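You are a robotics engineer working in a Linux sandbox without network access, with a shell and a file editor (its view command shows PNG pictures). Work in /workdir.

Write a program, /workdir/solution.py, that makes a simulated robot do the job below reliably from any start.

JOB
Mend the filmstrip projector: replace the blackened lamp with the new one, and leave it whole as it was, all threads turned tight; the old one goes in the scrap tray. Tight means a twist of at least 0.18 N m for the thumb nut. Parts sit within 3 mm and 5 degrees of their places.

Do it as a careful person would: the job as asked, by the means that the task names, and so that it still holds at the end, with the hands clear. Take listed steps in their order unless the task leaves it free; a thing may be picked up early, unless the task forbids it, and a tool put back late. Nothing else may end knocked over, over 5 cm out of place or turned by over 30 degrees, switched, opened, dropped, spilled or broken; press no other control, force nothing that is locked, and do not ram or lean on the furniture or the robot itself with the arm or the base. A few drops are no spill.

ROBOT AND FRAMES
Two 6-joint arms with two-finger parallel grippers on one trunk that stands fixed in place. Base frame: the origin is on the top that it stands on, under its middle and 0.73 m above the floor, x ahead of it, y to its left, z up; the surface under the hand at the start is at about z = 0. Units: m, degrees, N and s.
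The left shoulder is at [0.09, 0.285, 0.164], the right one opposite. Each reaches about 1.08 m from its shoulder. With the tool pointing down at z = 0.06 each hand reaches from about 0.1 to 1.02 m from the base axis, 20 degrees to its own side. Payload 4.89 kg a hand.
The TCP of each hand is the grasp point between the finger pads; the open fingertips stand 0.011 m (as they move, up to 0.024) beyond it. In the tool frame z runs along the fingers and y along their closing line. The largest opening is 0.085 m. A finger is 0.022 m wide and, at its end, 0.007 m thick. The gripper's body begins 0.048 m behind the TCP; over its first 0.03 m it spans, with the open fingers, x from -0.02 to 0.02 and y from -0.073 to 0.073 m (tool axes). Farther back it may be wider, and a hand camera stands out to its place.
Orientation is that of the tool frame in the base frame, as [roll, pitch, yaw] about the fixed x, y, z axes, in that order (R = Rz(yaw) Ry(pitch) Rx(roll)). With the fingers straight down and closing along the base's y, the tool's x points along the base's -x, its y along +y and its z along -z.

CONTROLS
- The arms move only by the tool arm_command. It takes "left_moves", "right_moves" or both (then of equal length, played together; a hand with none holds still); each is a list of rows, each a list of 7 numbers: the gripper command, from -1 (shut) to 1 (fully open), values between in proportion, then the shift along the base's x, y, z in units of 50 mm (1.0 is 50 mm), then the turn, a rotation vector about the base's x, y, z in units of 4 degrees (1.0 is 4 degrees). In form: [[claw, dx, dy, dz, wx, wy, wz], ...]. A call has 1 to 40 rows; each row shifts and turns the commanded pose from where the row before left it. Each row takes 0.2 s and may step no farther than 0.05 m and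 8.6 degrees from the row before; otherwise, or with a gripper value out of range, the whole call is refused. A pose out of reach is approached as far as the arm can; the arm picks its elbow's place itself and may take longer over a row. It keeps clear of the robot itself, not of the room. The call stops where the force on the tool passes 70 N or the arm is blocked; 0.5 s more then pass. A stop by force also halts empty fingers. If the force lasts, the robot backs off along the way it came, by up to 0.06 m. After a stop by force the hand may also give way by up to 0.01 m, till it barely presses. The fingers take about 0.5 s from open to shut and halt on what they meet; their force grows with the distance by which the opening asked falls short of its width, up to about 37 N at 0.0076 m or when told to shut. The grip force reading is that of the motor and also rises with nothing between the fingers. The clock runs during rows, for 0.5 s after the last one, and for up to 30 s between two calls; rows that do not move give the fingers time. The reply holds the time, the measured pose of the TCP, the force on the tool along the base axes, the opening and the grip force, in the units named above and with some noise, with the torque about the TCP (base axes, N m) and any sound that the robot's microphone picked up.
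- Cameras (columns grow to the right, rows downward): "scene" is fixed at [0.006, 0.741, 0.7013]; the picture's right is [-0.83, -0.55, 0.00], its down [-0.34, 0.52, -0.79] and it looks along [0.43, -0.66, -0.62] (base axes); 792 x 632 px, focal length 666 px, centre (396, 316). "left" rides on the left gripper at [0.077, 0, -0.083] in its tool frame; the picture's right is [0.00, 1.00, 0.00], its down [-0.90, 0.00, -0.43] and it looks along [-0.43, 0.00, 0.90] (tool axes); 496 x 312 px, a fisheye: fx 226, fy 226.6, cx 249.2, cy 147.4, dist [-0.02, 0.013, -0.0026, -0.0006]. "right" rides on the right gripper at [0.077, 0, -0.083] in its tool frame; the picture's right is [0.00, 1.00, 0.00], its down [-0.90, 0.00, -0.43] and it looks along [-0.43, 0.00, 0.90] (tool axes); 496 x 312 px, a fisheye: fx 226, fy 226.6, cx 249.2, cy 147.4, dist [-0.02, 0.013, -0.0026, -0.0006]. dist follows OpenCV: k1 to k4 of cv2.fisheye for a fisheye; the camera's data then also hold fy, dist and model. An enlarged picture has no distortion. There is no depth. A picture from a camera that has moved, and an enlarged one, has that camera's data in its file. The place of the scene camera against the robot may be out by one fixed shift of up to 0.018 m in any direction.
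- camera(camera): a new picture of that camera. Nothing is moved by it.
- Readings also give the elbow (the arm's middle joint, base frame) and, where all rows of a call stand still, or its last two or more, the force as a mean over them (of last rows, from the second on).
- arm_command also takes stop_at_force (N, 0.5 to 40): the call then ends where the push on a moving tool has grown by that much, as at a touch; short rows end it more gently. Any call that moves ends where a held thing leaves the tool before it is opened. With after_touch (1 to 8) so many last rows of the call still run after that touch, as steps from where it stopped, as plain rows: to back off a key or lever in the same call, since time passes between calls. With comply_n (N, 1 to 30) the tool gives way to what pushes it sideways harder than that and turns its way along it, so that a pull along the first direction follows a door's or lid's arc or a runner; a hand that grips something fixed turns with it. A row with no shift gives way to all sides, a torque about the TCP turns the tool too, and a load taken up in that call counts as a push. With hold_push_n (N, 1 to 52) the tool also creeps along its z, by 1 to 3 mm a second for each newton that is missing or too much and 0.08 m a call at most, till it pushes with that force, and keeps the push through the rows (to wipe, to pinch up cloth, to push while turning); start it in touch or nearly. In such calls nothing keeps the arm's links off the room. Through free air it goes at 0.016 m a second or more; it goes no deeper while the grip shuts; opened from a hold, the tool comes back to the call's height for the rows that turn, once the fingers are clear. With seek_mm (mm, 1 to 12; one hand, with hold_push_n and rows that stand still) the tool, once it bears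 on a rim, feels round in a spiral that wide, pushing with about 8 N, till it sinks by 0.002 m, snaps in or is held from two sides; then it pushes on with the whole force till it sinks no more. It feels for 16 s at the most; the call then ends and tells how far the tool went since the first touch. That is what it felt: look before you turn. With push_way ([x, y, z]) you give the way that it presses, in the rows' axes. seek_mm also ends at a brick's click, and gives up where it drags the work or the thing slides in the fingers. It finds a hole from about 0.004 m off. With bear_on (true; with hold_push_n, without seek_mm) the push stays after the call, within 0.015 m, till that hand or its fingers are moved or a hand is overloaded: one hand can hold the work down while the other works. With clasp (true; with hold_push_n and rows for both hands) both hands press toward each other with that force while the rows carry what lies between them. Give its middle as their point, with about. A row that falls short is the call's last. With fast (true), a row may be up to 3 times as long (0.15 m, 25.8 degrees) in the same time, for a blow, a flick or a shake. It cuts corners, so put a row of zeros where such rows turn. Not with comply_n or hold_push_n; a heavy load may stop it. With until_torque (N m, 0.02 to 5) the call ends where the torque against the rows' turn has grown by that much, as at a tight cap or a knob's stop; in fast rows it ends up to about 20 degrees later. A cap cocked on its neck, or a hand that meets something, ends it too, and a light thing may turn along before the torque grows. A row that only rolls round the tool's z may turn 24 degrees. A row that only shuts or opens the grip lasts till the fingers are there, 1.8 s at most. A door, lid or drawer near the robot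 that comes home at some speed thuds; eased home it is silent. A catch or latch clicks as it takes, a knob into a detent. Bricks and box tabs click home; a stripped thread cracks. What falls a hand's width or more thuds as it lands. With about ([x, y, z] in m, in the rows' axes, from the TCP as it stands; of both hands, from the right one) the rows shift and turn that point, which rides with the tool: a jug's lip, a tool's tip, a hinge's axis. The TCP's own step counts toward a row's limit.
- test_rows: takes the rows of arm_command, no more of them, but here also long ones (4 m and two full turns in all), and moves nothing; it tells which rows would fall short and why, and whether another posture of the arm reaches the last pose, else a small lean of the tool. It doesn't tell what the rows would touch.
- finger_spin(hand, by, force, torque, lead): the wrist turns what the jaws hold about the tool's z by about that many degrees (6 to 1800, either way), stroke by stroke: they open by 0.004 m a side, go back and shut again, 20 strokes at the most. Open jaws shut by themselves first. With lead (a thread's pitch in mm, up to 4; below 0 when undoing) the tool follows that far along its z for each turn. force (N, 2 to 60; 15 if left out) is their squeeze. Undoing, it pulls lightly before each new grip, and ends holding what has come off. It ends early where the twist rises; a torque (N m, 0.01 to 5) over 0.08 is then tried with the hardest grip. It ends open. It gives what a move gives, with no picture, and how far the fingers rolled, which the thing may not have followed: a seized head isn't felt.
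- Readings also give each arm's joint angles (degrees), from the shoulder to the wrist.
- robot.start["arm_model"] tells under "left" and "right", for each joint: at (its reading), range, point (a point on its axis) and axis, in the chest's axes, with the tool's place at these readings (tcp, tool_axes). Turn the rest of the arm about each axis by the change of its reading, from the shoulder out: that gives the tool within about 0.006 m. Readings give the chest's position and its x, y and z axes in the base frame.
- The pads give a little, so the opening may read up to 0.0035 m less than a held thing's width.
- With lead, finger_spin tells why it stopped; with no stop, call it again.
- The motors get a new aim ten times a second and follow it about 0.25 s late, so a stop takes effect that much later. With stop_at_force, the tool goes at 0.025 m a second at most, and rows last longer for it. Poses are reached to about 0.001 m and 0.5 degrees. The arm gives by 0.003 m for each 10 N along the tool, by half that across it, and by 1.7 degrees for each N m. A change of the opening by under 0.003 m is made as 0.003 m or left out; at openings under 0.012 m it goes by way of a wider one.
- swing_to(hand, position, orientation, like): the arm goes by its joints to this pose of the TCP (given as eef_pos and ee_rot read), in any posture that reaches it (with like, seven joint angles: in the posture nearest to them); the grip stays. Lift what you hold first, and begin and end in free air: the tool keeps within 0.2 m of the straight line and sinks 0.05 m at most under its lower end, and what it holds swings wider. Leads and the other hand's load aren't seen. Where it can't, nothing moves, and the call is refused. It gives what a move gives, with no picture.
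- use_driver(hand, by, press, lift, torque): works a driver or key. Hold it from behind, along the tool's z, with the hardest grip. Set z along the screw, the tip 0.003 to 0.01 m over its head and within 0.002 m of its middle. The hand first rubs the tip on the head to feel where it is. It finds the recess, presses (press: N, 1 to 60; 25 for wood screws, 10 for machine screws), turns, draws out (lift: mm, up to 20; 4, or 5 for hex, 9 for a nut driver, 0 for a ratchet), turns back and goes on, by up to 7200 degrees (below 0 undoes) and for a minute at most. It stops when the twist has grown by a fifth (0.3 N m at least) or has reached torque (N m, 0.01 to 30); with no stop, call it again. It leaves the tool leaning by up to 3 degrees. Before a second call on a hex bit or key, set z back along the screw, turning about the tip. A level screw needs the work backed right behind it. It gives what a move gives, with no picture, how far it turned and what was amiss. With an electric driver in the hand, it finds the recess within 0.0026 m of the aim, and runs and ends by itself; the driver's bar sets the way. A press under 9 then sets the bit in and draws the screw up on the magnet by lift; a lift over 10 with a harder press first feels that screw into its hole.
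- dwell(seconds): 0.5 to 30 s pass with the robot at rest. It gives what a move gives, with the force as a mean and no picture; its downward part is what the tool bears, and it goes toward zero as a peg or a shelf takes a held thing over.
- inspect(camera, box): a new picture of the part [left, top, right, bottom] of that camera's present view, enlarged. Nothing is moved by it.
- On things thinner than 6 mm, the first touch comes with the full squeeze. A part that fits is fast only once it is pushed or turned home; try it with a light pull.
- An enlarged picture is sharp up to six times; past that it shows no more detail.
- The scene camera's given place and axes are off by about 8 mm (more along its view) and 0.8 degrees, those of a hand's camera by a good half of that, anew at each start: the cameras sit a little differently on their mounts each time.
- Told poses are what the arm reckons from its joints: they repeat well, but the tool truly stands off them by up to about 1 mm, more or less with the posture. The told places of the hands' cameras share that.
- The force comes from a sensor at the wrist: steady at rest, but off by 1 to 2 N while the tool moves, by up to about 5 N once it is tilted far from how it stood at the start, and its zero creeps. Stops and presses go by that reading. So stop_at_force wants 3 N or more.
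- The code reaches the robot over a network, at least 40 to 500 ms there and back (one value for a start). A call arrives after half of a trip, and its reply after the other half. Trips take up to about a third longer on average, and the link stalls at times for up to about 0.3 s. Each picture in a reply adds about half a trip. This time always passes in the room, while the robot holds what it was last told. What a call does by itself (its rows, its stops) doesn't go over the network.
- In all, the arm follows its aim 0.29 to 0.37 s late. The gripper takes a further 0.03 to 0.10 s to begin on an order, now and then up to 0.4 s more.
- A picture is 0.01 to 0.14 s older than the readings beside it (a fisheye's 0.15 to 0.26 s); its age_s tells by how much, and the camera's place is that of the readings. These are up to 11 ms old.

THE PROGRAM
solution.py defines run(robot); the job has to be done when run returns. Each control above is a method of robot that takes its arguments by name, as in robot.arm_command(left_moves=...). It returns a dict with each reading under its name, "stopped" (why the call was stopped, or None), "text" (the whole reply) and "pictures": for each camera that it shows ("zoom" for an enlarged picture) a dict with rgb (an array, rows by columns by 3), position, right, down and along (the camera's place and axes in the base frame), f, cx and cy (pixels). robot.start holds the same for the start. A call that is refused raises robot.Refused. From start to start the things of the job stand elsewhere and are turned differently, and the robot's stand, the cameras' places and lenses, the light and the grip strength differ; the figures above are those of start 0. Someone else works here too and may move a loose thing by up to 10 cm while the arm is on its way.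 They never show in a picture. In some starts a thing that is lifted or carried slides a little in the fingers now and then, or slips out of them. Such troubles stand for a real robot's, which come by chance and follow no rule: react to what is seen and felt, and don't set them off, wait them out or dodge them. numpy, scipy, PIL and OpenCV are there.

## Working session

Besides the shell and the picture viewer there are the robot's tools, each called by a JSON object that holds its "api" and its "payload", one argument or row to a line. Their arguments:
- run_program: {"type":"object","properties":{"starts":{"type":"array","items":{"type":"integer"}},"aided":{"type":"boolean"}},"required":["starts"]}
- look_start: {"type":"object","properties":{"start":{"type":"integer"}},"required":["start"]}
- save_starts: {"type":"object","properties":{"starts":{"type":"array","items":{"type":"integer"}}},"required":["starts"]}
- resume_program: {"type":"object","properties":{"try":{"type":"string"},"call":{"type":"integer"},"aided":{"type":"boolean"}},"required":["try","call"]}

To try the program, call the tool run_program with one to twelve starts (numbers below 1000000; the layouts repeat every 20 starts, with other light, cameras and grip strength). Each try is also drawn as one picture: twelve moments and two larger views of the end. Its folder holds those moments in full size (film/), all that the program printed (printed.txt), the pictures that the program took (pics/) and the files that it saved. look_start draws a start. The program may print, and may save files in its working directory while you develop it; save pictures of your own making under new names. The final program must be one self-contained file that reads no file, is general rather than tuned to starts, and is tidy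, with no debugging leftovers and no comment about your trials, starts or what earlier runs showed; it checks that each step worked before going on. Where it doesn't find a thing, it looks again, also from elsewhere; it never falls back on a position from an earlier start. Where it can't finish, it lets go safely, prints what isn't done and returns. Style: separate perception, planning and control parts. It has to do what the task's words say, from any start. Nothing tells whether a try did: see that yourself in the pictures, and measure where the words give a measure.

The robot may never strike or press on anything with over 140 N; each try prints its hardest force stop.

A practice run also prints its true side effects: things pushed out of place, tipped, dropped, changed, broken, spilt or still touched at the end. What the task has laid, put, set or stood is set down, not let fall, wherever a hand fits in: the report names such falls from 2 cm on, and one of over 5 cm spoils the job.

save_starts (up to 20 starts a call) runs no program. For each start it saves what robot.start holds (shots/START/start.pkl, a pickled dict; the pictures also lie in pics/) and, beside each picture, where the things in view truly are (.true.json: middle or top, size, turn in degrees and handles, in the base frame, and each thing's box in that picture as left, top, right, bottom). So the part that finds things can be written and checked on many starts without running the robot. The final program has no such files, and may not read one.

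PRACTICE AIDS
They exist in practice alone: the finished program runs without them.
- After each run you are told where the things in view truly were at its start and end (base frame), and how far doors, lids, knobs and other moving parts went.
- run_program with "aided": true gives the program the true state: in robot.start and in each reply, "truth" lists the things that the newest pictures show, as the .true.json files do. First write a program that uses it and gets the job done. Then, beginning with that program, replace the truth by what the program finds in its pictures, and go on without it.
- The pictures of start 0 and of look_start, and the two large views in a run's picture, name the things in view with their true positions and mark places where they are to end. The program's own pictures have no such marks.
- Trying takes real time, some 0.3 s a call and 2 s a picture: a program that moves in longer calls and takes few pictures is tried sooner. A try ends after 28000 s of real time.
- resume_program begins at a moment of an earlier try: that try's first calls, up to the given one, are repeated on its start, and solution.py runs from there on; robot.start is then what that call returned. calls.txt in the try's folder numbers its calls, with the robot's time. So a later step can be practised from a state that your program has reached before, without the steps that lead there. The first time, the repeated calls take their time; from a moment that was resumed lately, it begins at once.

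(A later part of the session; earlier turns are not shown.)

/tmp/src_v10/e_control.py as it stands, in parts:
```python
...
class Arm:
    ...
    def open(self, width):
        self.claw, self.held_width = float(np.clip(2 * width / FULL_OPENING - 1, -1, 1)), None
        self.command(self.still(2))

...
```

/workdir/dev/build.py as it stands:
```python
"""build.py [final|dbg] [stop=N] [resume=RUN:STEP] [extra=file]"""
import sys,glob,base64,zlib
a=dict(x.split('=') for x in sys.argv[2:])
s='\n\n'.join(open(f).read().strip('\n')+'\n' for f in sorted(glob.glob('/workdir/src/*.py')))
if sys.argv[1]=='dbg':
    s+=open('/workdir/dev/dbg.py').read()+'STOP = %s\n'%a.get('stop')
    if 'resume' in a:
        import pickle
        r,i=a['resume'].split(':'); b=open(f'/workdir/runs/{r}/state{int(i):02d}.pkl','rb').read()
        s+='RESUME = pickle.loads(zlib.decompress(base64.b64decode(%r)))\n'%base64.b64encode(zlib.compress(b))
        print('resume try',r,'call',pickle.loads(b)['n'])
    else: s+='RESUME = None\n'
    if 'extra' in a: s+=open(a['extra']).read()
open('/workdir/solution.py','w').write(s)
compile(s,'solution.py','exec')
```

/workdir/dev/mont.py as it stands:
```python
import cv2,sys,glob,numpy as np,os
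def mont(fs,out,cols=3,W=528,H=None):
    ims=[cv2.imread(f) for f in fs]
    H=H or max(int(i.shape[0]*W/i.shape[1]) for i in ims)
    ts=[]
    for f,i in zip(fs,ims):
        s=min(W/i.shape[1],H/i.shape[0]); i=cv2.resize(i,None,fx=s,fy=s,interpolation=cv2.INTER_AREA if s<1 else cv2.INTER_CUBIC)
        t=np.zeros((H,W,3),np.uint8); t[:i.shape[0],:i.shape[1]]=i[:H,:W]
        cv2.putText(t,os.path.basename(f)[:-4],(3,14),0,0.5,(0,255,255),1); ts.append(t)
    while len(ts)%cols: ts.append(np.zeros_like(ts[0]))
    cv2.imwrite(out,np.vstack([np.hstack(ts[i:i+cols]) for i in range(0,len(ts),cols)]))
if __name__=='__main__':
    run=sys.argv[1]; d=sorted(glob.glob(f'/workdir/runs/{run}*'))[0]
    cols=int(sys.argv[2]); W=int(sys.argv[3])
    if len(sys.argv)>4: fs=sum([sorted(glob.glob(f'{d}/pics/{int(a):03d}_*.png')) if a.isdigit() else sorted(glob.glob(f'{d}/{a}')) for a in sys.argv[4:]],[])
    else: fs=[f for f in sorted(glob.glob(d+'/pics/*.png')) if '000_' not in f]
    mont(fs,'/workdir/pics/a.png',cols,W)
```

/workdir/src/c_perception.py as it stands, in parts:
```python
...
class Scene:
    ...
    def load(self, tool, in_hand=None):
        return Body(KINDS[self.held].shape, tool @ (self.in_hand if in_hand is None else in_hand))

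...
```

```bash
cd /workdir; for s in 4003 4010 4009; do echo == $s; sed -n '/^== 5/,/^== 7/p' runs/048_start$s/log.txt | grep -E "^==| fin |stop_at_force.: 4" | sed 's/{[^}]*}//' | cut -c1-230; done
```

```text
== 4003
== 5 take the first nut off after call 135 cpu 46
144 fin 293.3 l [0.2878, 0.1202, 0.1621] [179.8, 0.4, -60.2] F [-0.3, -0.5, -0.3] w 0.0408  fingers rolled: -661.0 strokes: 6
151 fin 364.9 l [0.2875, 0.1198, 0.1645] [-179.6, 0.2, -60.3] F [0.0, -0.8, -0.6] w 0.0408  fingers rolled: -720.0 strokes: 5
158 fin 438.3 l [0.2875, 0.12, 0.1676] [-180.0, 0.2, -60.2] F [-0.2, -0.9, -0.1] w 0.0408  fingers rolled: -720.0 strokes: 5
165 fin 515.0 l [0.2879, 0.1203, 0.1687] [-179.9, 0.5, -163.0] F [0.0, -1.0, 0.3] w 0.0408  fingers rolled: -436.0 strokes: 7
180 arm 537.7 l [0.215, 0.0643, 0.0277] [-179.9, -0.3, -163.0] F [-0.2, -1.8, 0.9] w 0.0268  stopped in row 5 (left hand): the force on the tool changed by as much as was asked; the commanded pose now lies on the row's line, as fa
== 6 take the second nut off after call 183 cpu 52
192 fin 625.0 l [0.3711, 0.1203, 0.1625] [179.9, 0.4, -50.1] F [-0.1, -1.3, 0.2] w 0.0408  fingers rolled: -850.0 strokes: 6
199 fin 696.7 l [0.3711, 0.1201, 0.165] [-179.9, 0.1, -50.4] F [0.0, -1.0, 0.0] w 0.0408  fingers rolled: -720.0 strokes: 5
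206 fin 772.2 l [0.3711, 0.1199, 0.1667] [-179.8, 0.7, -50.8] F [0.2, -1.0, 0.4] w 0.0408  fingers rolled: -720.0 strokes: 5
222 arm 798.4 l [0.2071, 0.1448, 0.0276] [180.0, 0.0, 173.9] F [0.0, -1.1, 0.5] w 0.0268  stopped in row 5 (left hand): the force on the tool changed by as much as was asked; the commanded pose now lies on the row's line, as far a
== 7 take the hood off after call 225 cpu 58
== 4010
== 5 take the first nut off after call 103 cpu 33
112 fin 271.9 l [0.288, 0.1204, 0.1625] [179.1, 0.5, -58.9] F [0.2, -0.3, 0.1] w 0.0408  fingers rolled: -840.0 strokes: 6
119 fin 343.9 l [0.2876, 0.1203, 0.1661] [179.6, 0.2, -59.5] F [-0.1, -0.1, -0.1] w 0.0408  fingers rolled: -720.0 strokes: 5
126 fin 415.3 l [0.2879, 0.1198, 0.1682] [-179.5, 0.6, -59.5] F [-0.1, 0.2, 0.2] w 0.0408  fingers rolled: -720.0 strokes: 5
141 arm 440.7 l [0.2159, 0.0559, 0.0274] [-179.9, -0.1, -149.6] F [0.0, 0.3, 0.3] w 0.0267  stopped in row 5 (left hand): the force on the tool changed by as much as was asked; the commanded pose now lies on the row's line, as far
== 6 take the second nut off after call 144 cpu 39
153 fin 534.0 l [0.372, 0.1204, 0.1634] [179.0, 0.4, -58.9] F [0.3, -0.6, -0.4] w 0.0408  fingers rolled: -841.0 strokes: 7
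160 fin 616.9 l [0.3719, 0.1204, 0.166] [179.2, 0.4, -59.2] F [0.0, -0.4, 0.0] w 0.0408  fingers rolled: -900.0 strokes: 6
167 fin 690.3 l [0.3719, 0.12, 0.1678] [179.7, 0.2, -59.2] F [-0.4, -0.3, 0.2] w 0.0408  fingers rolled: -720.0 strokes: 5
183 arm 718.3 l [0.2081, 0.1361, 0.0278] [179.7, 0.0, 165.5] F [0.6, -0.5, 0.6] w 0.0267  stopped in row 5 (left hand): the force on the tool changed by as much as was asked; the commanded pose now lies on the row's line, as far a
== 7 take the hood off after call 186 cpu 45
== 4009
== 5 take the first nut off after call 105 cpu 34
114 fin 242.1 l [0.2876, 0.1199, 0.1632] [-179.5, 0.4, -60.3] F [-0.2, 0.3, -0.2] w 0.0408  fingers rolled: -840.0 strokes: 6
121 fin 323.4 l [0.2877, 0.1197, 0.1657] [-179.6, -0.3, -60.4] F [-0.1, 0.0, -0.6] w 0.0408  fingers rolled: -900.0 strokes: 6
128 fin 375.2 l [0.2876, 0.1199, 0.1722] [-179.8, -0.2, -60.5] F [-0.7, 0.6, -0.6] w 0.0268  fingers rolled: -540.0 strokes: 4 stopped: it has come off its thread and is still held
138 arm 389.2 l [0.2159, 0.0562, 0.0262] [179.8, -0.2, -150.6] F [-0.2, -0.1, 0.7] w 0.0268  stopped in row 5 (left hand): the force on the tool changed by as much as was asked; the commanded pose now lies on the row's line, as fa
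== 6 take the second nut off after call 141 cpu 39
150 fin 478.3 l [0.3715, 0.1197, 0.1629] [-179.6, -0.6, -50.2] F [-0.2, 0.5, -0.4] w 0.0408  fingers rolled: -851.0 strokes: 7
157 fin 559.7 l [0.3718, 0.1193, 0.1666] [-179.3, 0.7, -51.0] F [-0.1, 0.5, 0.0] w 0.0408  fingers rolled: -900.0 strokes: 6
164 fin 611.7 l [0.3718, 0.1201, 0.1728] [-179.8, 0.1, -50.9] F [0.2, 0.4, -1.0] w 0.0268  fingers rolled: -540.0 strokes: 4 stopped: it has come off its thread and is still held
174 arm 626.8 l [0.2072, 0.144, 0.0274] [179.9, 0.2, 174.2] F [0.4, 0.0, 0.6] w 0.0268  stopped in row 5 (left hand): the force on the tool changed by as much as was asked; the commanded pose now lies on the row's line, as far alo
== 7 take the hood off after call 177 cpu 45
```

```bash
cd /workdir; python dev/build.py final && cp solution.py dev/final_049.py; wc -l solution.py; awk 'length>120{print FILENAME": "FNR}' solution.py; python dev/unused.py; python -m pyflakes solution.py 2>&1 | head; grep -nE "open\(['\"]|truth|pickle|imwrite|TODO|debug|start [0-9]|run[s]? [0-9]|trial[s]? " solution.py | head; grep -n "print(" solution.py; diff dev/final_045.py solution.py
```

```text
1989 solution.py
unused ['run', '_']
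undefined set()
python3.13: No module named pyflakes
629:            scores = np.array([self.score(trial, shifts) - 0.1 * norm(shifts, axis=1) for trial in poses])
1528:                print(f"Trying to {label}: {failure}.")
1549:                print(f"While stopping: {failure}.")
1987:            print("Not done:", "; ".join(label for label, _ in steps[index:]))
1989:    print("The lamp is replaced and the projector is whole again.")
915,916c915,916
<         """Refine the held part's pose in the hand. Tells whether it was seen there."""
<         name = self.scene.held
---
>         """Refine the held part's pose in the hand, where it may slide and swing. Tells whether it was seen there."""
>         name, fits = self.scene.held, []
919,921c919,924
<         starts = [about(tool @ shift(z=0.015), turn(y=pitch)) @ self.scene.load(tool).pose
<                   for pitch in (0, -8, 8, -16, 16)]
<         pose, support = max(refit(view, KINDS[name], starts, 0.008, PINCHED, tool), key=lambda fit: fit[1])
---
>         for rank, slid in enumerate((0, 0.005, 0.010)):  # a fit from lower down has to be clearly better
>             starts = [tool @ about(shift(z=0.015), turn(y=pitch)) @ shift(z=slid) @ self.scene.in_hand
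>                       for pitch in (0, -8, 8, -16, 16)]
>             fits += [(support - 0.02 * rank, support, pose)
>                      for pose, support in refit(view, KINDS[name], starts, 0.008, PINCHED, tool)]
>         _, support, pose = max(fits, key=lambda fit: fit[0])
1500a1504
>         self.offers = 0  # how often the held part has been lowered toward its seat
1742a1747
>         self.offers = 0
1853c1858,1861
<         """Take a part so that it hangs straight under the hand, standing it up first if need be."""
---
>         """Take a part so that it hangs straight under the hand, standing it up first if need be.
> 
>         One that has twice failed to go on is set down and taken anew.
>         """
1856c1864,1865
<             if self.pinch is KINDS[name].pinches[0] and tilt(DOWN @ self.scene.in_hand) < (3 if name in NUTS else 6):
---
>             upright = tilt(DOWN @ self.scene.in_hand) < (3 if name in NUTS else 6)
>             if upright and self.pinch is KINDS[name].pinches[0] and self.offers < 2:
1880a1890
>         self.offers += 1
```

{"api": "run_program", "payload": {
  "starts": [4012,4013,4014,4015,4016,4017,4018,4019,4020,4021,4022,4023]
}}

```text
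start 4012: the program ran to its end; ended at 1388 s after 489 calls; force stops 0; side effects: none; picture: runs/049_start4012/film.png
truly, at the start (base frame, m): filmstrip projector middle [0.33, 0.065, 0.075], turned -90.0 degrees; lamp hood middle [0.33, 0.12, 0.082], turned -90.0 degrees; new lamp middle [0.279, -0.2, 0.023], turned 50.0 degrees; thumb nut middle [0.288, 0.12, 0.141], turned -90.0 degrees; thumb nut middle [0.372, 0.12, 0.141], turned -90.0 degrees; scrap tray top [0.446, -0.197, 0.004], turned -107.0 degrees; projector leaflet middle [0.575, 0.098, 0.133], turned -89.0 degrees; scrap tray middle [0.446, -0.197, 0.011], turned -107.0 degrees; lamp holder middle [0.268, -0.165, 0.011], turned -115.0 degrees
truly, at the end (base frame, m): filmstrip projector middle [0.329, 0.066, 0.075], turned -90.0 degrees; lamp hood middle [0.329, 0.121, 0.082], turned -89.0 degrees; thumb nut middle [0.287, 0.12, 0.141], turned -81.0 degrees; thumb nut middle [0.371, 0.121, 0.141], turned 66.0 degrees; blackened lamp middle [0.446, -0.197, 0.035], turned -88.0 degrees; scrap tray top [0.446, -0.197, 0.004], turned -107.0 degrees; projector leaflet middle [0.575, 0.098, 0.133], turned -89.0 degrees; lamp holder middle [0.268, -0.165, 0.011], turned -115.0 degrees; scrap tray middle [0.446, -0.197, 0.011], turned -107.0 degrees
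The lamp is replaced and the projector is whole again.

start 4013: the program ran to its end; ended at 1449 s after 490 calls; force stops 0; side effects: none; picture: runs/049_start4013/film.png
truly, at the start (base frame, m): filmstrip projector middle [0.33, 0.065, 0.075], turned -90.0 degrees; lamp hood middle [0.33, 0.12, 0.082], turned -90.0 degrees; new lamp middle [0.286, -0.163, 0.017], turned 76.0 degrees; thumb nut middle [0.288, 0.12, 0.141], turned -90.0 degrees; thumb nut middle [0.372, 0.12, 0.141], turned -90.0 degrees; scrap tray top [0.45, -0.205, 0.004], turned -118.0 degrees; projector leaflet middle [0.6, 0.105, 0.133], turned -90.0 degrees; scrap tray middle [0.45, -0.205, 0.011], turned -118.0 degrees
truly, at the end (base frame, m): filmstrip projector middle [0.329, 0.065, 0.075], turned -90.0 degrees; lamp hood middle [0.328, 0.12, 0.082], turned -89.0 degrees; thumb nut middle [0.286, 0.12, 0.141], turned -73.0 degrees; thumb nut middle [0.37, 0.121, 0.141], turned -127.0 degrees; blackened lamp middle [0.45, -0.206, 0.035], turned -90.0 degrees; scrap tray top [0.45, -0.205, 0.004], turned -118.0 degrees; projector leaflet middle [0.6, 0.105, 0.133], turned -90.0 degrees; scrap tray middle [0.45, -0.205, 0.011], turned -118.0 degrees; lamp holder middle [0.256, -0.214, 0.011], turned -106.0 degrees
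Trying to take the hood off: the part slipped out of the fingers.
The lamp is replaced and the projector is whole again.

start 4014: the program ran to its end; ended at 1645 s after 642 calls; force stops 0; side effects: none; picture: runs/049_start4014/film.png
truly, at the start (base frame, m): filmstrip projector middle [0.33, 0.065, 0.075], turned -90.0 degrees; lamp hood middle [0.33, 0.12, 0.082], turned -90.0 degrees; new lamp middle [0.285, -0.278, 0.013], turned 104.0 degrees; thumb nut middle [0.288, 0.12, 0.141], turned -90.0 degrees; thumb nut middle [0.372, 0.12, 0.141], turned -90.0 degrees; scrap tray top [0.452, -0.198, 0.004], turned -84.0 degrees; projector leaflet middle [0.563, 0.175, 0.133], turned -84.0 degrees; scrap tray middle [0.452, -0.198, 0.011], turned -84.0 degrees; lamp holder middle [0.296, -0.173, 0.011], turned -79.0 degrees
truly, at the end (base frame, m): filmstrip projector middle [0.329, 0.065, 0.075], turned -89.0 degrees; lamp hood middle [0.328, 0.12, 0.082], turned -89.0 degrees; thumb nut middle [0.286, 0.12, 0.141], turned 95.0 degrees; thumb nut middle [0.37, 0.121, 0.141], turned 58.0 degrees; blackened lamp middle [0.452, -0.198, 0.035], turned -90.0 degrees; scrap tray top [0.452, -0.198, 0.004], turned -84.0 degrees; projector leaflet middle [0.563, 0.175, 0.133], turned -84.0 degrees; lamp holder middle [0.296, -0.173, 0.011], turned -79.0 degrees; scrap tray middle [0.452, -0.198, 0.011], turned -84.0 degrees
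Trying to take the first nut off: the part slipped out of the fingers.
Trying to fit the chimney: the part slipped out of the fingers.
Trying to fit the chimney: the arm fell short of its goal.
The lamp is replaced and the projector is whole again.

start 4015: the program ran to its end; ended at 1466 s after 475 calls; force stops 0; side effects: none; picture: runs/049_start4015/film.png
truly, at the start (base frame, m): filmstrip projector middle [0.33, 0.065, 0.075], turned -90.0 degrees; lamp hood middle [0.33, 0.12, 0.082], turned -90.0 degrees; new lamp middle [0.318, -0.164, 0.012], turned 78.0 degrees; thumb nut middle [0.288, 0.12, 0.141], turned -90.0 degrees; thumb nut middle [0.372, 0.12, 0.141], turned -90.0 degrees; scrap tray top [0.418, -0.205, 0.004], turned -85.0 degrees; projector leaflet middle [0.559, 0.133, 0.133], turned -103.0 degrees; scrap tray middle [0.418, -0.205, 0.011], turned -85.0 degrees; lamp holder middle [0.285, -0.213, 0.011], turned -98.0 degrees
truly, at the end (base frame, m): filmstrip projector middle [0.329, 0.066, 0.075], turned -89.0 degrees; lamp hood middle [0.327, 0.121, 0.082], turned -89.0 degrees; thumb nut middle [0.286, 0.12, 0.141], turned -82.0 degrees; thumb nut middle [0.37, 0.121, 0.141], turned -118.0 degrees; blackened lamp middle [0.419, -0.204, 0.035], turned -90.0 degrees; scrap tray top [0.419, -0.205, 0.004], turned -85.0 degrees; projector leaflet middle [0.559, 0.133, 0.133], turned -103.0 degrees; scrap tray middle [0.419, -0.205, 0.011], turned -85.0 degrees; lamp holder middle [0.285, -0.213, 0.011], turned -98.0 degrees
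The lamp is replaced and the projector is whole again.

start 4016: the program ran to its end; ended at 1414 s after 489 calls; force stops 0; side effects: none; picture: runs/049_start4016/film.png
truly, at the start (base frame, m): filmstrip projector middle [0.33, 0.065, 0.075], turned -90.0 degrees; lamp hood middle [0.33, 0.12, 0.082], turned -90.0 degrees; new lamp middle [0.307, -0.231, 0.023], turned -149.0 degrees; thumb nut middle [0.288, 0.12, 0.141], turned -90.0 degrees; thumb nut middle [0.372, 0.12, 0.141], turned -90.0 degrees; scrap tray top [0.425, -0.191, 0.004], turned -118.0 degrees; projector leaflet middle [0.578, 0.172, 0.133], turned -83.0 degrees; checked cloth middle [0.33, 0.577, 0.022], its own corners [[0.297, 0.488, 0.001], [0.413, 0.552, 0.001], [0.428, 0.579, 0.001], [0.192, 0.629, 0.001]], 28% lying open; scrap tray middle [0.425, -0.191, 0.011], turned -118.0 degrees
truly, at the end (base frame, m): filmstrip projector middle [0.329, 0.066, 0.075], turned -89.0 degrees; lamp hood middle [0.328, 0.121, 0.082], turned -89.0 degrees; thumb nut middle [0.286, 0.12, 0.141], turned -75.0 degrees; thumb nut middle [0.37, 0.121, 0.141], turned 114.0 degrees; blackened lamp middle [0.426, -0.191, 0.035], turned -90.0 degrees; scrap tray top [0.425, -0.191, 0.004], turned -118.0 degrees; projector leaflet middle [0.578, 0.172, 0.133], turned -83.0 degrees; scrap tray middle [0.425, -0.191, 0.011], turned -118.0 degrees; lamp holder middle [0.28, -0.217, 0.011], turned -57.0 degrees
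Trying to screw the second nut tight: the second nut could not be seen in place.
The lamp is replaced and the projector is whole again.

start 4017: the program ran to its end; ended at 1666 s after 528 calls; force stops 0; side effects: none; picture: runs/049_start4017/film.png
truly, at the start (base frame, m): filmstrip projector middle [0.33, 0.065, 0.075], turned -90.0 degrees; lamp hood middle [0.33, 0.12, 0.082], turned -90.0 degrees; new lamp middle [0.27, -0.204, 0.023], turned -55.0 degrees; thumb nut middle [0.288, 0.12, 0.141], turned -90.0 degrees; thumb nut middle [0.372, 0.12, 0.141], turned -90.0 degrees; scrap tray top [0.421, -0.207, 0.004], turned -84.0 degrees; projector leaflet middle [0.59, 0.058, 0.133], turned -91.0 degrees; scrap tray middle [0.421, -0.207, 0.011], turned -84.0 degrees; lamp holder middle [0.295, -0.18, 0.011], turned -119.0 degrees
truly, at the end (base frame, m): filmstrip projector middle [0.329, 0.065, 0.075], turned -90.0 degrees; lamp hood middle [0.328, 0.12, 0.082], turned -90.0 degrees; thumb nut middle [0.287, 0.12, 0.141], turned -82.0 degrees; thumb nut middle [0.371, 0.121, 0.141], turned -122.0 degrees; blackened lamp middle [0.421, -0.207, 0.035], turned -90.0 degrees; scrap tray top [0.421, -0.207, 0.004], turned -84.0 degrees; projector leaflet middle [0.59, 0.058, 0.133], turned -91.0 degrees; lamp holder middle [0.295, -0.18, 0.011], turned -119.0 degrees; scrap tray middle [0.421, -0.207, 0.011], turned -84.0 degrees
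Trying to fit the clamp bar: the part slipped out of the fingers.
The lamp is replaced and the projector is whole again.

start 4018: the program ran to its end; ended at 1621 s after 587 calls; force stops 0; side effects: none; picture: runs/049_start4018/film.png
truly, at the start (base frame, m): filmstrip projector middle [0.33, 0.065, 0.075], turned -90.0 degrees; lamp hood middle [0.33, 0.12, 0.082], turned -90.0 degrees; new lamp middle [0.299, -0.113, 0.013], turned 131.0 degrees; thumb nut middle [0.288, 0.12, 0.141], turned -90.0 degrees; thumb nut middle [0.372, 0.12, 0.141], turned -90.0 degrees; scrap tray top [0.449, -0.197, 0.004], turned -101.0 degrees; scrap tray middle [0.449, -0.197, 0.011], turned -101.0 degrees; projector leaflet middle [0.573, 0.113, 0.133], turned -88.0 degrees; lamp holder middle [0.281, -0.192, 0.011], turned -93.0 degrees; checked cloth middle [0.329, 0.577, 0.022], its own corners [[0.297, 0.488, 0.001], [0.413, 0.552, 0.001], [0.427, 0.58, 0.001], [0.192, 0.629, 0.001]], 28% lying open; yellow shirt middle [0.317, -0.379, 0.024], its own corners (two of the hem, then the upper outer ends) [[0.221, -0.366, 0.005], [0.403, -0.291, 0.003], [0.36, -0.354, 0.008], [0.323, -0.434, 0.003]], the middle of its top edge [0.293, -0.313, 0.001], 20% lying open
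truly, at the end (base frame, m): filmstrip projector middle [0.329, 0.065, 0.075], turned -90.0 degrees; lamp hood middle [0.328, 0.121, 0.082], turned -90.0 degrees; thumb nut middle [0.286, 0.12, 0.141], turned -83.0 degrees; thumb nut middle [0.37, 0.121, 0.141], turned -31.0 degrees; blackened lamp middle [0.45, -0.197, 0.035], turned -90.0 degrees; scrap tray top [0.449, -0.197, 0.004], turned -101.0 degrees; projector leaflet middle [0.573, 0.113, 0.133], turned -88.0 degrees; lamp holder middle [0.281, -0.192, 0.011], turned -93.0 degrees; scrap tray middle [0.449, -0.197, 0.011], turned -101.0 degrees
Trying to stand the new lamp up: the new lamp could not be seen in place.
Trying to stand the new lamp up: the new lamp could not be seen in place.
The lamp is replaced and the projector is whole again.

start 4019: the program ran to its end; ended at 1441 s after 498 calls; force stops 0; side effects: none; picture: runs/049_start4019/film.png
truly, at the start (base frame, m): filmstrip projector middle [0.33, 0.065, 0.075], turned -90.0 degrees; lamp hood middle [0.33, 0.12, 0.082], turned -90.0 degrees; new lamp middle [0.294, -0.143, 0.023], turned -71.0 degrees; thumb nut middle [0.288, 0.12, 0.141], turned -90.0 degrees; thumb nut middle [0.372, 0.12, 0.141], turned -90.0 degrees; scrap tray top [0.435, -0.16, 0.004], turned -77.0 degrees; projector leaflet middle [0.582, 0.144, 0.133], turned -96.0 degrees; scrap tray middle [0.435, -0.16, 0.011], turned -77.0 degrees; checked cloth middle [0.33, 0.577, 0.022], its own corners [[0.297, 0.488, 0.001], [0.413, 0.552, 0.001], [0.428, 0.579, 0.001], [0.192, 0.629, 0.001]], 28% lying open; lamp holder middle [0.3, -0.182, 0.011], turned -114.0 degrees
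truly, at the end (base frame, m): filmstrip projector middle [0.329, 0.065, 0.075], turned -90.0 degrees; lamp hood middle [0.329, 0.121, 0.082], turned -90.0 degrees; thumb nut middle [0.287, 0.12, 0.141], turned -78.0 degrees; thumb nut middle [0.371, 0.12, 0.141], turned -113.0 degrees; blackened lamp middle [0.435, -0.16, 0.035], turned -90.0 degrees; scrap tray top [0.435, -0.16, 0.004], turned -77.0 degrees; projector leaflet middle [0.582, 0.144, 0.133], turned -96.0 degrees; scrap tray middle [0.435, -0.16, 0.011], turned -77.0 degrees; lamp holder middle [0.3, -0.182, 0.011], turned -114.0 degrees
Trying to fit the hood: the part slipped out of the fingers.
The lamp is replaced and the projector is whole again.

start 4020: the program ran to its end; ended at 1631 s after 566 calls; force stops 0; side effects: none; picture: runs/049_start4020/film.png
truly, at the start (base frame, m): filmstrip projector middle [0.33, 0.065, 0.075], turned -90.0 degrees; lamp hood middle [0.33, 0.12, 0.082], turned -90.0 degrees; new lamp middle [0.183, -0.203, 0.013], turned 166.0 degrees; thumb nut middle [0.288, 0.12, 0.141], turned -90.0 degrees; thumb nut middle [0.372, 0.12, 0.141], turned -90.0 degrees; scrap tray top [0.42, -0.152, 0.004], turned -117.0 degrees; projector leaflet middle [0.556, 0.167, 0.133], turned -94.0 degrees; scrap tray middle [0.42, -0.152, 0.011], turned -117.0 degrees
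truly, at the end (base frame, m): filmstrip projector middle [0.329, 0.065, 0.075], turned -90.0 degrees; lamp hood middle [0.329, 0.121, 0.082], turned -89.0 degrees; thumb nut middle [0.287, 0.12, 0.141], turned -77.0 degrees; thumb nut middle [0.371, 0.121, 0.141], turned -24.0 degrees; blackened lamp middle [0.42, -0.152, 0.035], turned -90.0 degrees; scrap tray top [0.42, -0.152, 0.004], turned -117.0 degrees; projector leaflet middle [0.556, 0.167, 0.133], turned -94.0 degrees; scrap tray middle [0.42, -0.152, 0.011], turned -117.0 degrees; lamp holder middle [0.268, -0.16, 0.011], turned -83.0 degrees
Trying to stand the new lamp up: the new lamp could not be seen in place.
The lamp is replaced and the projector is whole again.

start 4021: the program ran to its end; ended at 1376 s after 449 calls; force stops 0; side effects: none; picture: runs/049_start4021/film.png
truly, at the start (base frame, m): filmstrip projector middle [0.33, 0.065, 0.075], turned -90.0 degrees; lamp hood middle [0.33, 0.12, 0.082], turned -90.0 degrees; new lamp middle [0.325, -0.218, 0.023], turned 70.0 degrees; thumb nut middle [0.288, 0.12, 0.141], turned -90.0 degrees; thumb nut middle [0.372, 0.12, 0.141], turned -90.0 degrees; scrap tray top [0.458, -0.215, 0.004], turned -72.0 degrees; projector leaflet middle [0.567, 0.131, 0.133], turned -86.0 degrees; scrap tray middle [0.458, -0.215, 0.011], turned -72.0 degrees; lamp holder middle [0.304, -0.192, 0.011], turned -110.0 degrees; checked cloth middle [0.329, 0.577, 0.022], its own corners [[0.297, 0.488, 0.001], [0.413, 0.552, 0.001], [0.427, 0.58, 0.001], [0.192, 0.629, 0.001]], 28% lying open
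truly, at the end (base frame, m): filmstrip projector middle [0.329, 0.065, 0.075], turned -90.0 degrees; lamp hood middle [0.328, 0.121, 0.082], turned -89.0 degrees; thumb nut middle [0.286, 0.12, 0.141], turned -80.0 degrees; thumb nut middle [0.37, 0.121, 0.141], turned -114.0 degrees; blackened lamp middle [0.458, -0.215, 0.035], turned -90.0 degrees; scrap tray top [0.458, -0.215, 0.004], turned -72.0 degrees; projector leaflet middle [0.567, 0.131, 0.133], turned -86.0 degrees; lamp holder middle [0.304, -0.192, 0.011], turned -110.0 degrees; scrap tray middle [0.458, -0.215, 0.011], turned -72.0 degrees
The lamp is replaced and the projector is whole again.

start 4022: the program ran to its end; ended at 1581 s after 486 calls; force stops 0; side effects: none; picture: runs/049_start4022/film.png
truly, at the start (base frame, m): filmstrip projector middle [0.33, 0.065, 0.075], turned -90.0 degrees; lamp hood middle [0.33, 0.12, 0.082], turned -90.0 degrees; new lamp middle [0.292, -0.143, 0.023], turned 153.0 degrees; thumb nut middle [0.288, 0.12, 0.141], turned -90.0 degrees; thumb nut middle [0.372, 0.12, 0.141], turned -90.0 degrees; scrap tray top [0.44, -0.173, 0.004], turned -61.0 degrees; projector leaflet middle [0.576, 0.149, 0.133], turned -98.0 degrees; scrap tray middle [0.44, -0.173, 0.011], turned -61.0 degrees; lamp holder middle [0.294, -0.185, 0.011], turned -113.0 degrees; checked cloth middle [0.329, 0.577, 0.022], its own corners [[0.297, 0.488, 0.001], [0.413, 0.552, 0.001], [0.427, 0.58, 0.001], [0.192, 0.629, 0.001]], 28% lying open
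truly, at the end (base frame, m): filmstrip projector middle [0.329, 0.066, 0.075], turned -90.0 degrees; lamp hood middle [0.329, 0.12, 0.082], turned -90.0 degrees; thumb nut middle [0.287, 0.12, 0.141], turned -81.0 degrees; thumb nut middle [0.371, 0.121, 0.141], turned -123.0 degrees; blackened lamp middle [0.44, -0.173, 0.035], turned -90.0 degrees; scrap tray top [0.44, -0.173, 0.004], turned -61.0 degrees; projector leaflet middle [0.576, 0.149, 0.133], turned -98.0 degrees; scrap tray middle [0.44, -0.173, 0.011], turned -61.0 degrees; lamp holder middle [0.294, -0.185, 0.011], turned -113.0 degrees
Trying to take the chimney off: the part slipped out of the fingers.
The lamp is replaced and the projector is whole again.

start 4023: the program ran to its end; ended at 1401 s after 501 calls; force stops 0; side effects: none; picture: runs/049_start4023/film.png
truly, at the start (base frame, m): filmstrip projector middle [0.33, 0.065, 0.075], turned -90.0 degrees; lamp hood middle [0.33, 0.12, 0.082], turned -90.0 degrees; new lamp middle [0.25, -0.128, 0.013], turned -33.0 degrees; thumb nut middle [0.288, 0.12, 0.141], turned -90.0 degrees; thumb nut middle [0.372, 0.12, 0.141], turned -90.0 degrees; scrap tray top [0.435, -0.162, 0.004], turned -91.0 degrees; projector leaflet middle [0.568, 0.138, 0.133], turned -82.0 degrees; scrap tray middle [0.435, -0.162, 0.011], turned -91.0 degrees; lamp holder middle [0.296, -0.216, 0.011], turned -87.0 degrees
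truly, at the end (base frame, m): filmstrip projector middle [0.329, 0.065, 0.075], turned -90.0 degrees; lamp hood middle [0.328, 0.121, 0.082], turned -90.0 degrees; thumb nut middle [0.287, 0.12, 0.141], turned -84.0 degrees; thumb nut middle [0.371, 0.121, 0.141], turned -118.0 degrees; blackened lamp middle [0.436, -0.162, 0.035], turned -90.0 degrees; scrap tray top [0.435, -0.162, 0.004], turned -91.0 degrees; projector leaflet middle [0.568, 0.138, 0.133], turned -82.0 degrees; scrap tray middle [0.435, -0.162, 0.011], turned -91.0 degrees; lamp holder middle [0.296, -0.216, 0.011], turned -87.0 degrees
The lamp is replaced and the projector is whole again.
```

```bash
cd /workdir; python - <<'E'
import json,glob,os,cv2,numpy as np
cols=[]
for d in sorted(glob.glob('runs/049_*')):
    P=[(int(os.path.basename(f)[:3]),f,json.load(open(f))['position']) for f in sorted(glob.glob(d+'/pics/*_zoom.json'))]
    def firsts(test): 
        L=[(n,f) for n,f,p in P if test(p)]; return [(n,f) for n,f in L if (n+1) in [m for m,_ in L]]
    hood=firsts(lambda p:abs(p[0]-.253)<.012 and abs(p[1]-.21)<.008 and p[2]>.34)[-1]
    side=[x for x in firsts(lambda p:abs(p[0]-.253)<.015 and abs(p[1]-.155)<.008) if x[0]<hood[0]]
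    z={n:p[2] for n,f,p in P}
    chim=[x for x in side if z[x[0]]>0.318][-1]
    ims=[cv2.resize(cv2.imread(f[:-5]+'.png'),(300,300),interpolation=cv2.INTER_AREA) for f in (chim[1],hood[1],P[-3][1])]
    cv2.putText(ims[0],d[-4:],(3,16),0,0.6,(0,255,255),2); cols.append(np.vstack(ims))
cv2.imwrite('pics/b.png',np.vstack([np.hstack(cols[:6]),np.hstack(cols[6:])]))
E
for s in 4018 4020; do ls runs/049_start$s/pics | grep png | sed 's/.png//; s/_zoom/z/; s/_left/L/' | sed -n 8,75p | tr '\n' ' '; echo; done
```

```text
018z 021z 025z 030z 034L 035z 038L 039z 043L 044z 048z 049z 053z 054z 058L 061L 065L 072L 074z 081z 099L 100z 109L 110z 114z 117z 124L 127z 132z 133L 136L 137z 141z 144z 151L 153z 158z 159L 162L 163z 167z 170z 178L 180z 185z 195L 196z 204L 205z 208z 212z 219L 221z 226z 242L 243z 249z 253L 254z 255z 261z 269z 277z 284z 287L 289z 294z 299L 
018z 022z 026z 031z 035L 036z 039L 040z 044L 045z 053z 055z 069z 070z 075L 078L 082L 093L 095z 102z 112L 113z 122L 123z 126z 127z 131z 132z 139L 141z 146z 147L 150L 151z 152z 153z 154z 155z 157z 158z 159z 162L 163z 167z 171z 179L 181z 187z 196L 197z 205L 206z 210z 211z 214z 215z 222L 224z 229z 233L 235z 240z 245L 246z 247z 252z 260z 270z 
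```

View /workdir/pics/b.png

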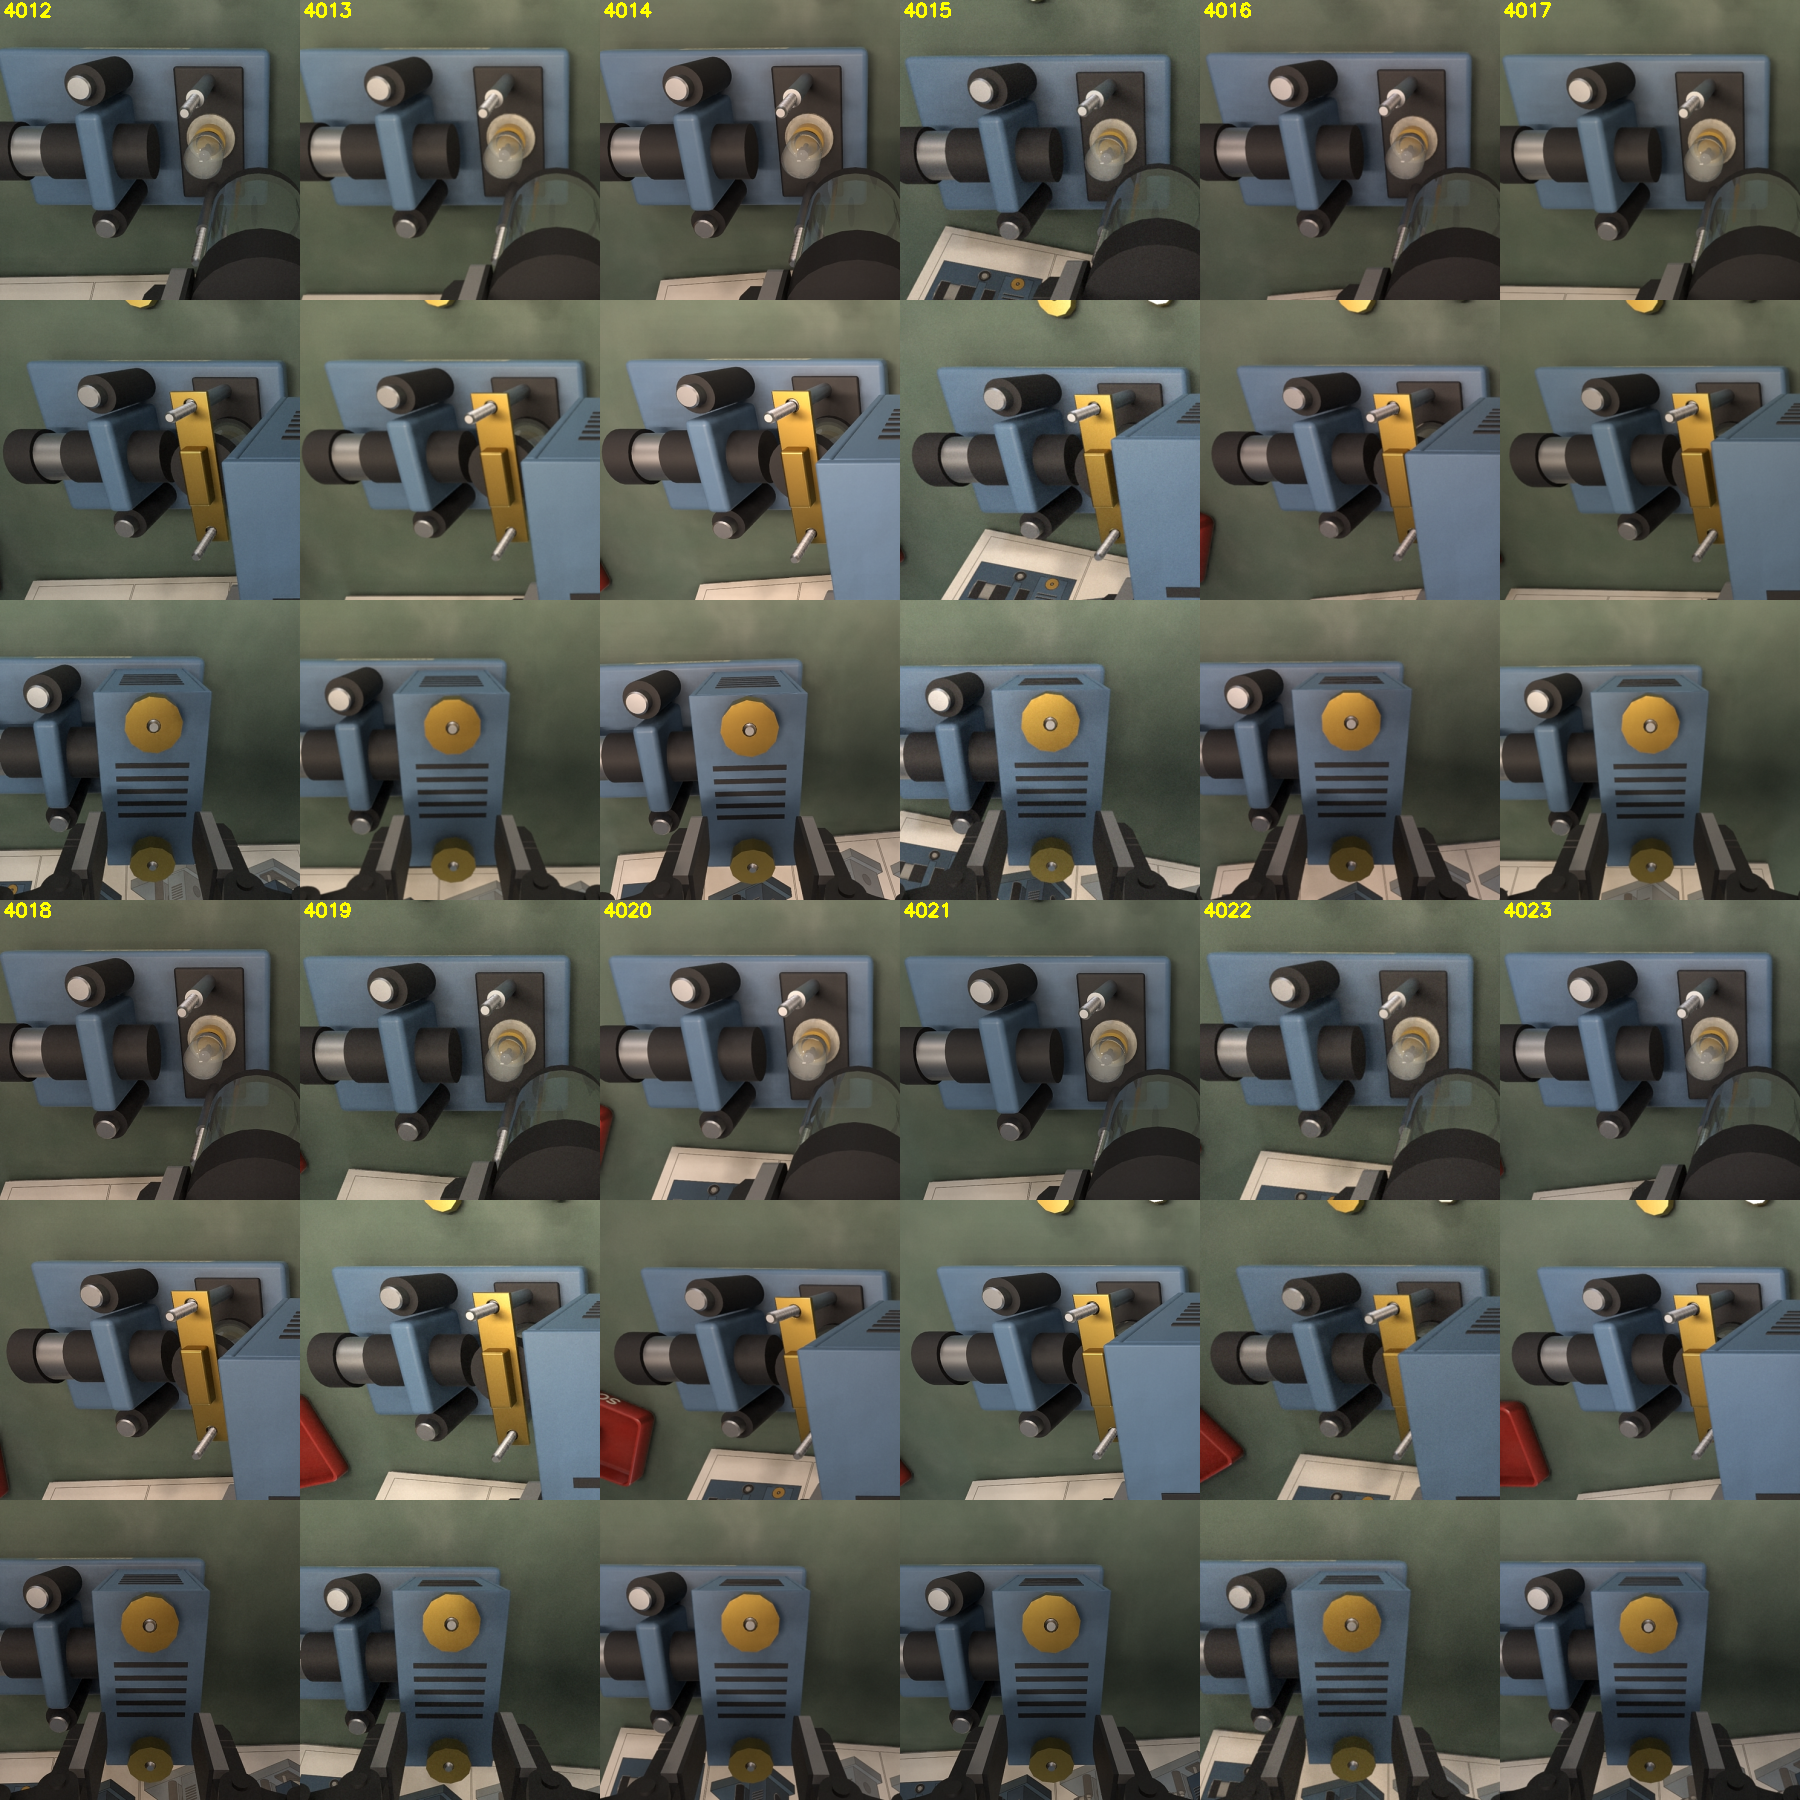

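```bash
cd /workdir; python - <<'E'
import sys,glob,json,os,numpy as np; sys.path.insert(0,'dev')
from mont import mont
g=lambda s,ns:[glob.glob(f'runs/049_start{s}/pics/{n:03d}_*.png')[0] for n in ns]
P=[(int(os.path.basename(f)[:3]),json.load(open(f))['position']) for f in sorted(glob.glob('runs/049_start4016/pics/*.json')) if '/000' not in f]
k=[i for i,(n,p) in enumerate(P) if n>350 and p[2]>0.44][0]; ns=[n for n,p in P[k-3:k+5]]; print(ns)
mont(g(4018,(110,114,117,127,132,137,144,153))+g(4018,(158,163,170,180,185,196,205,212))+g(4020,(113,126,131,141,146,151,163,171))+g(4016,ns),'pics/a.png',8,230,230)
E
cmp solution.py dev/final_049.py && cmp solution.py runs/049_start4023/solution.py && echo "solution.py is the tested build"
```

```text
[392, 396, 398, 402, 403, 407, 408, 411]
solution.py is the tested build
```

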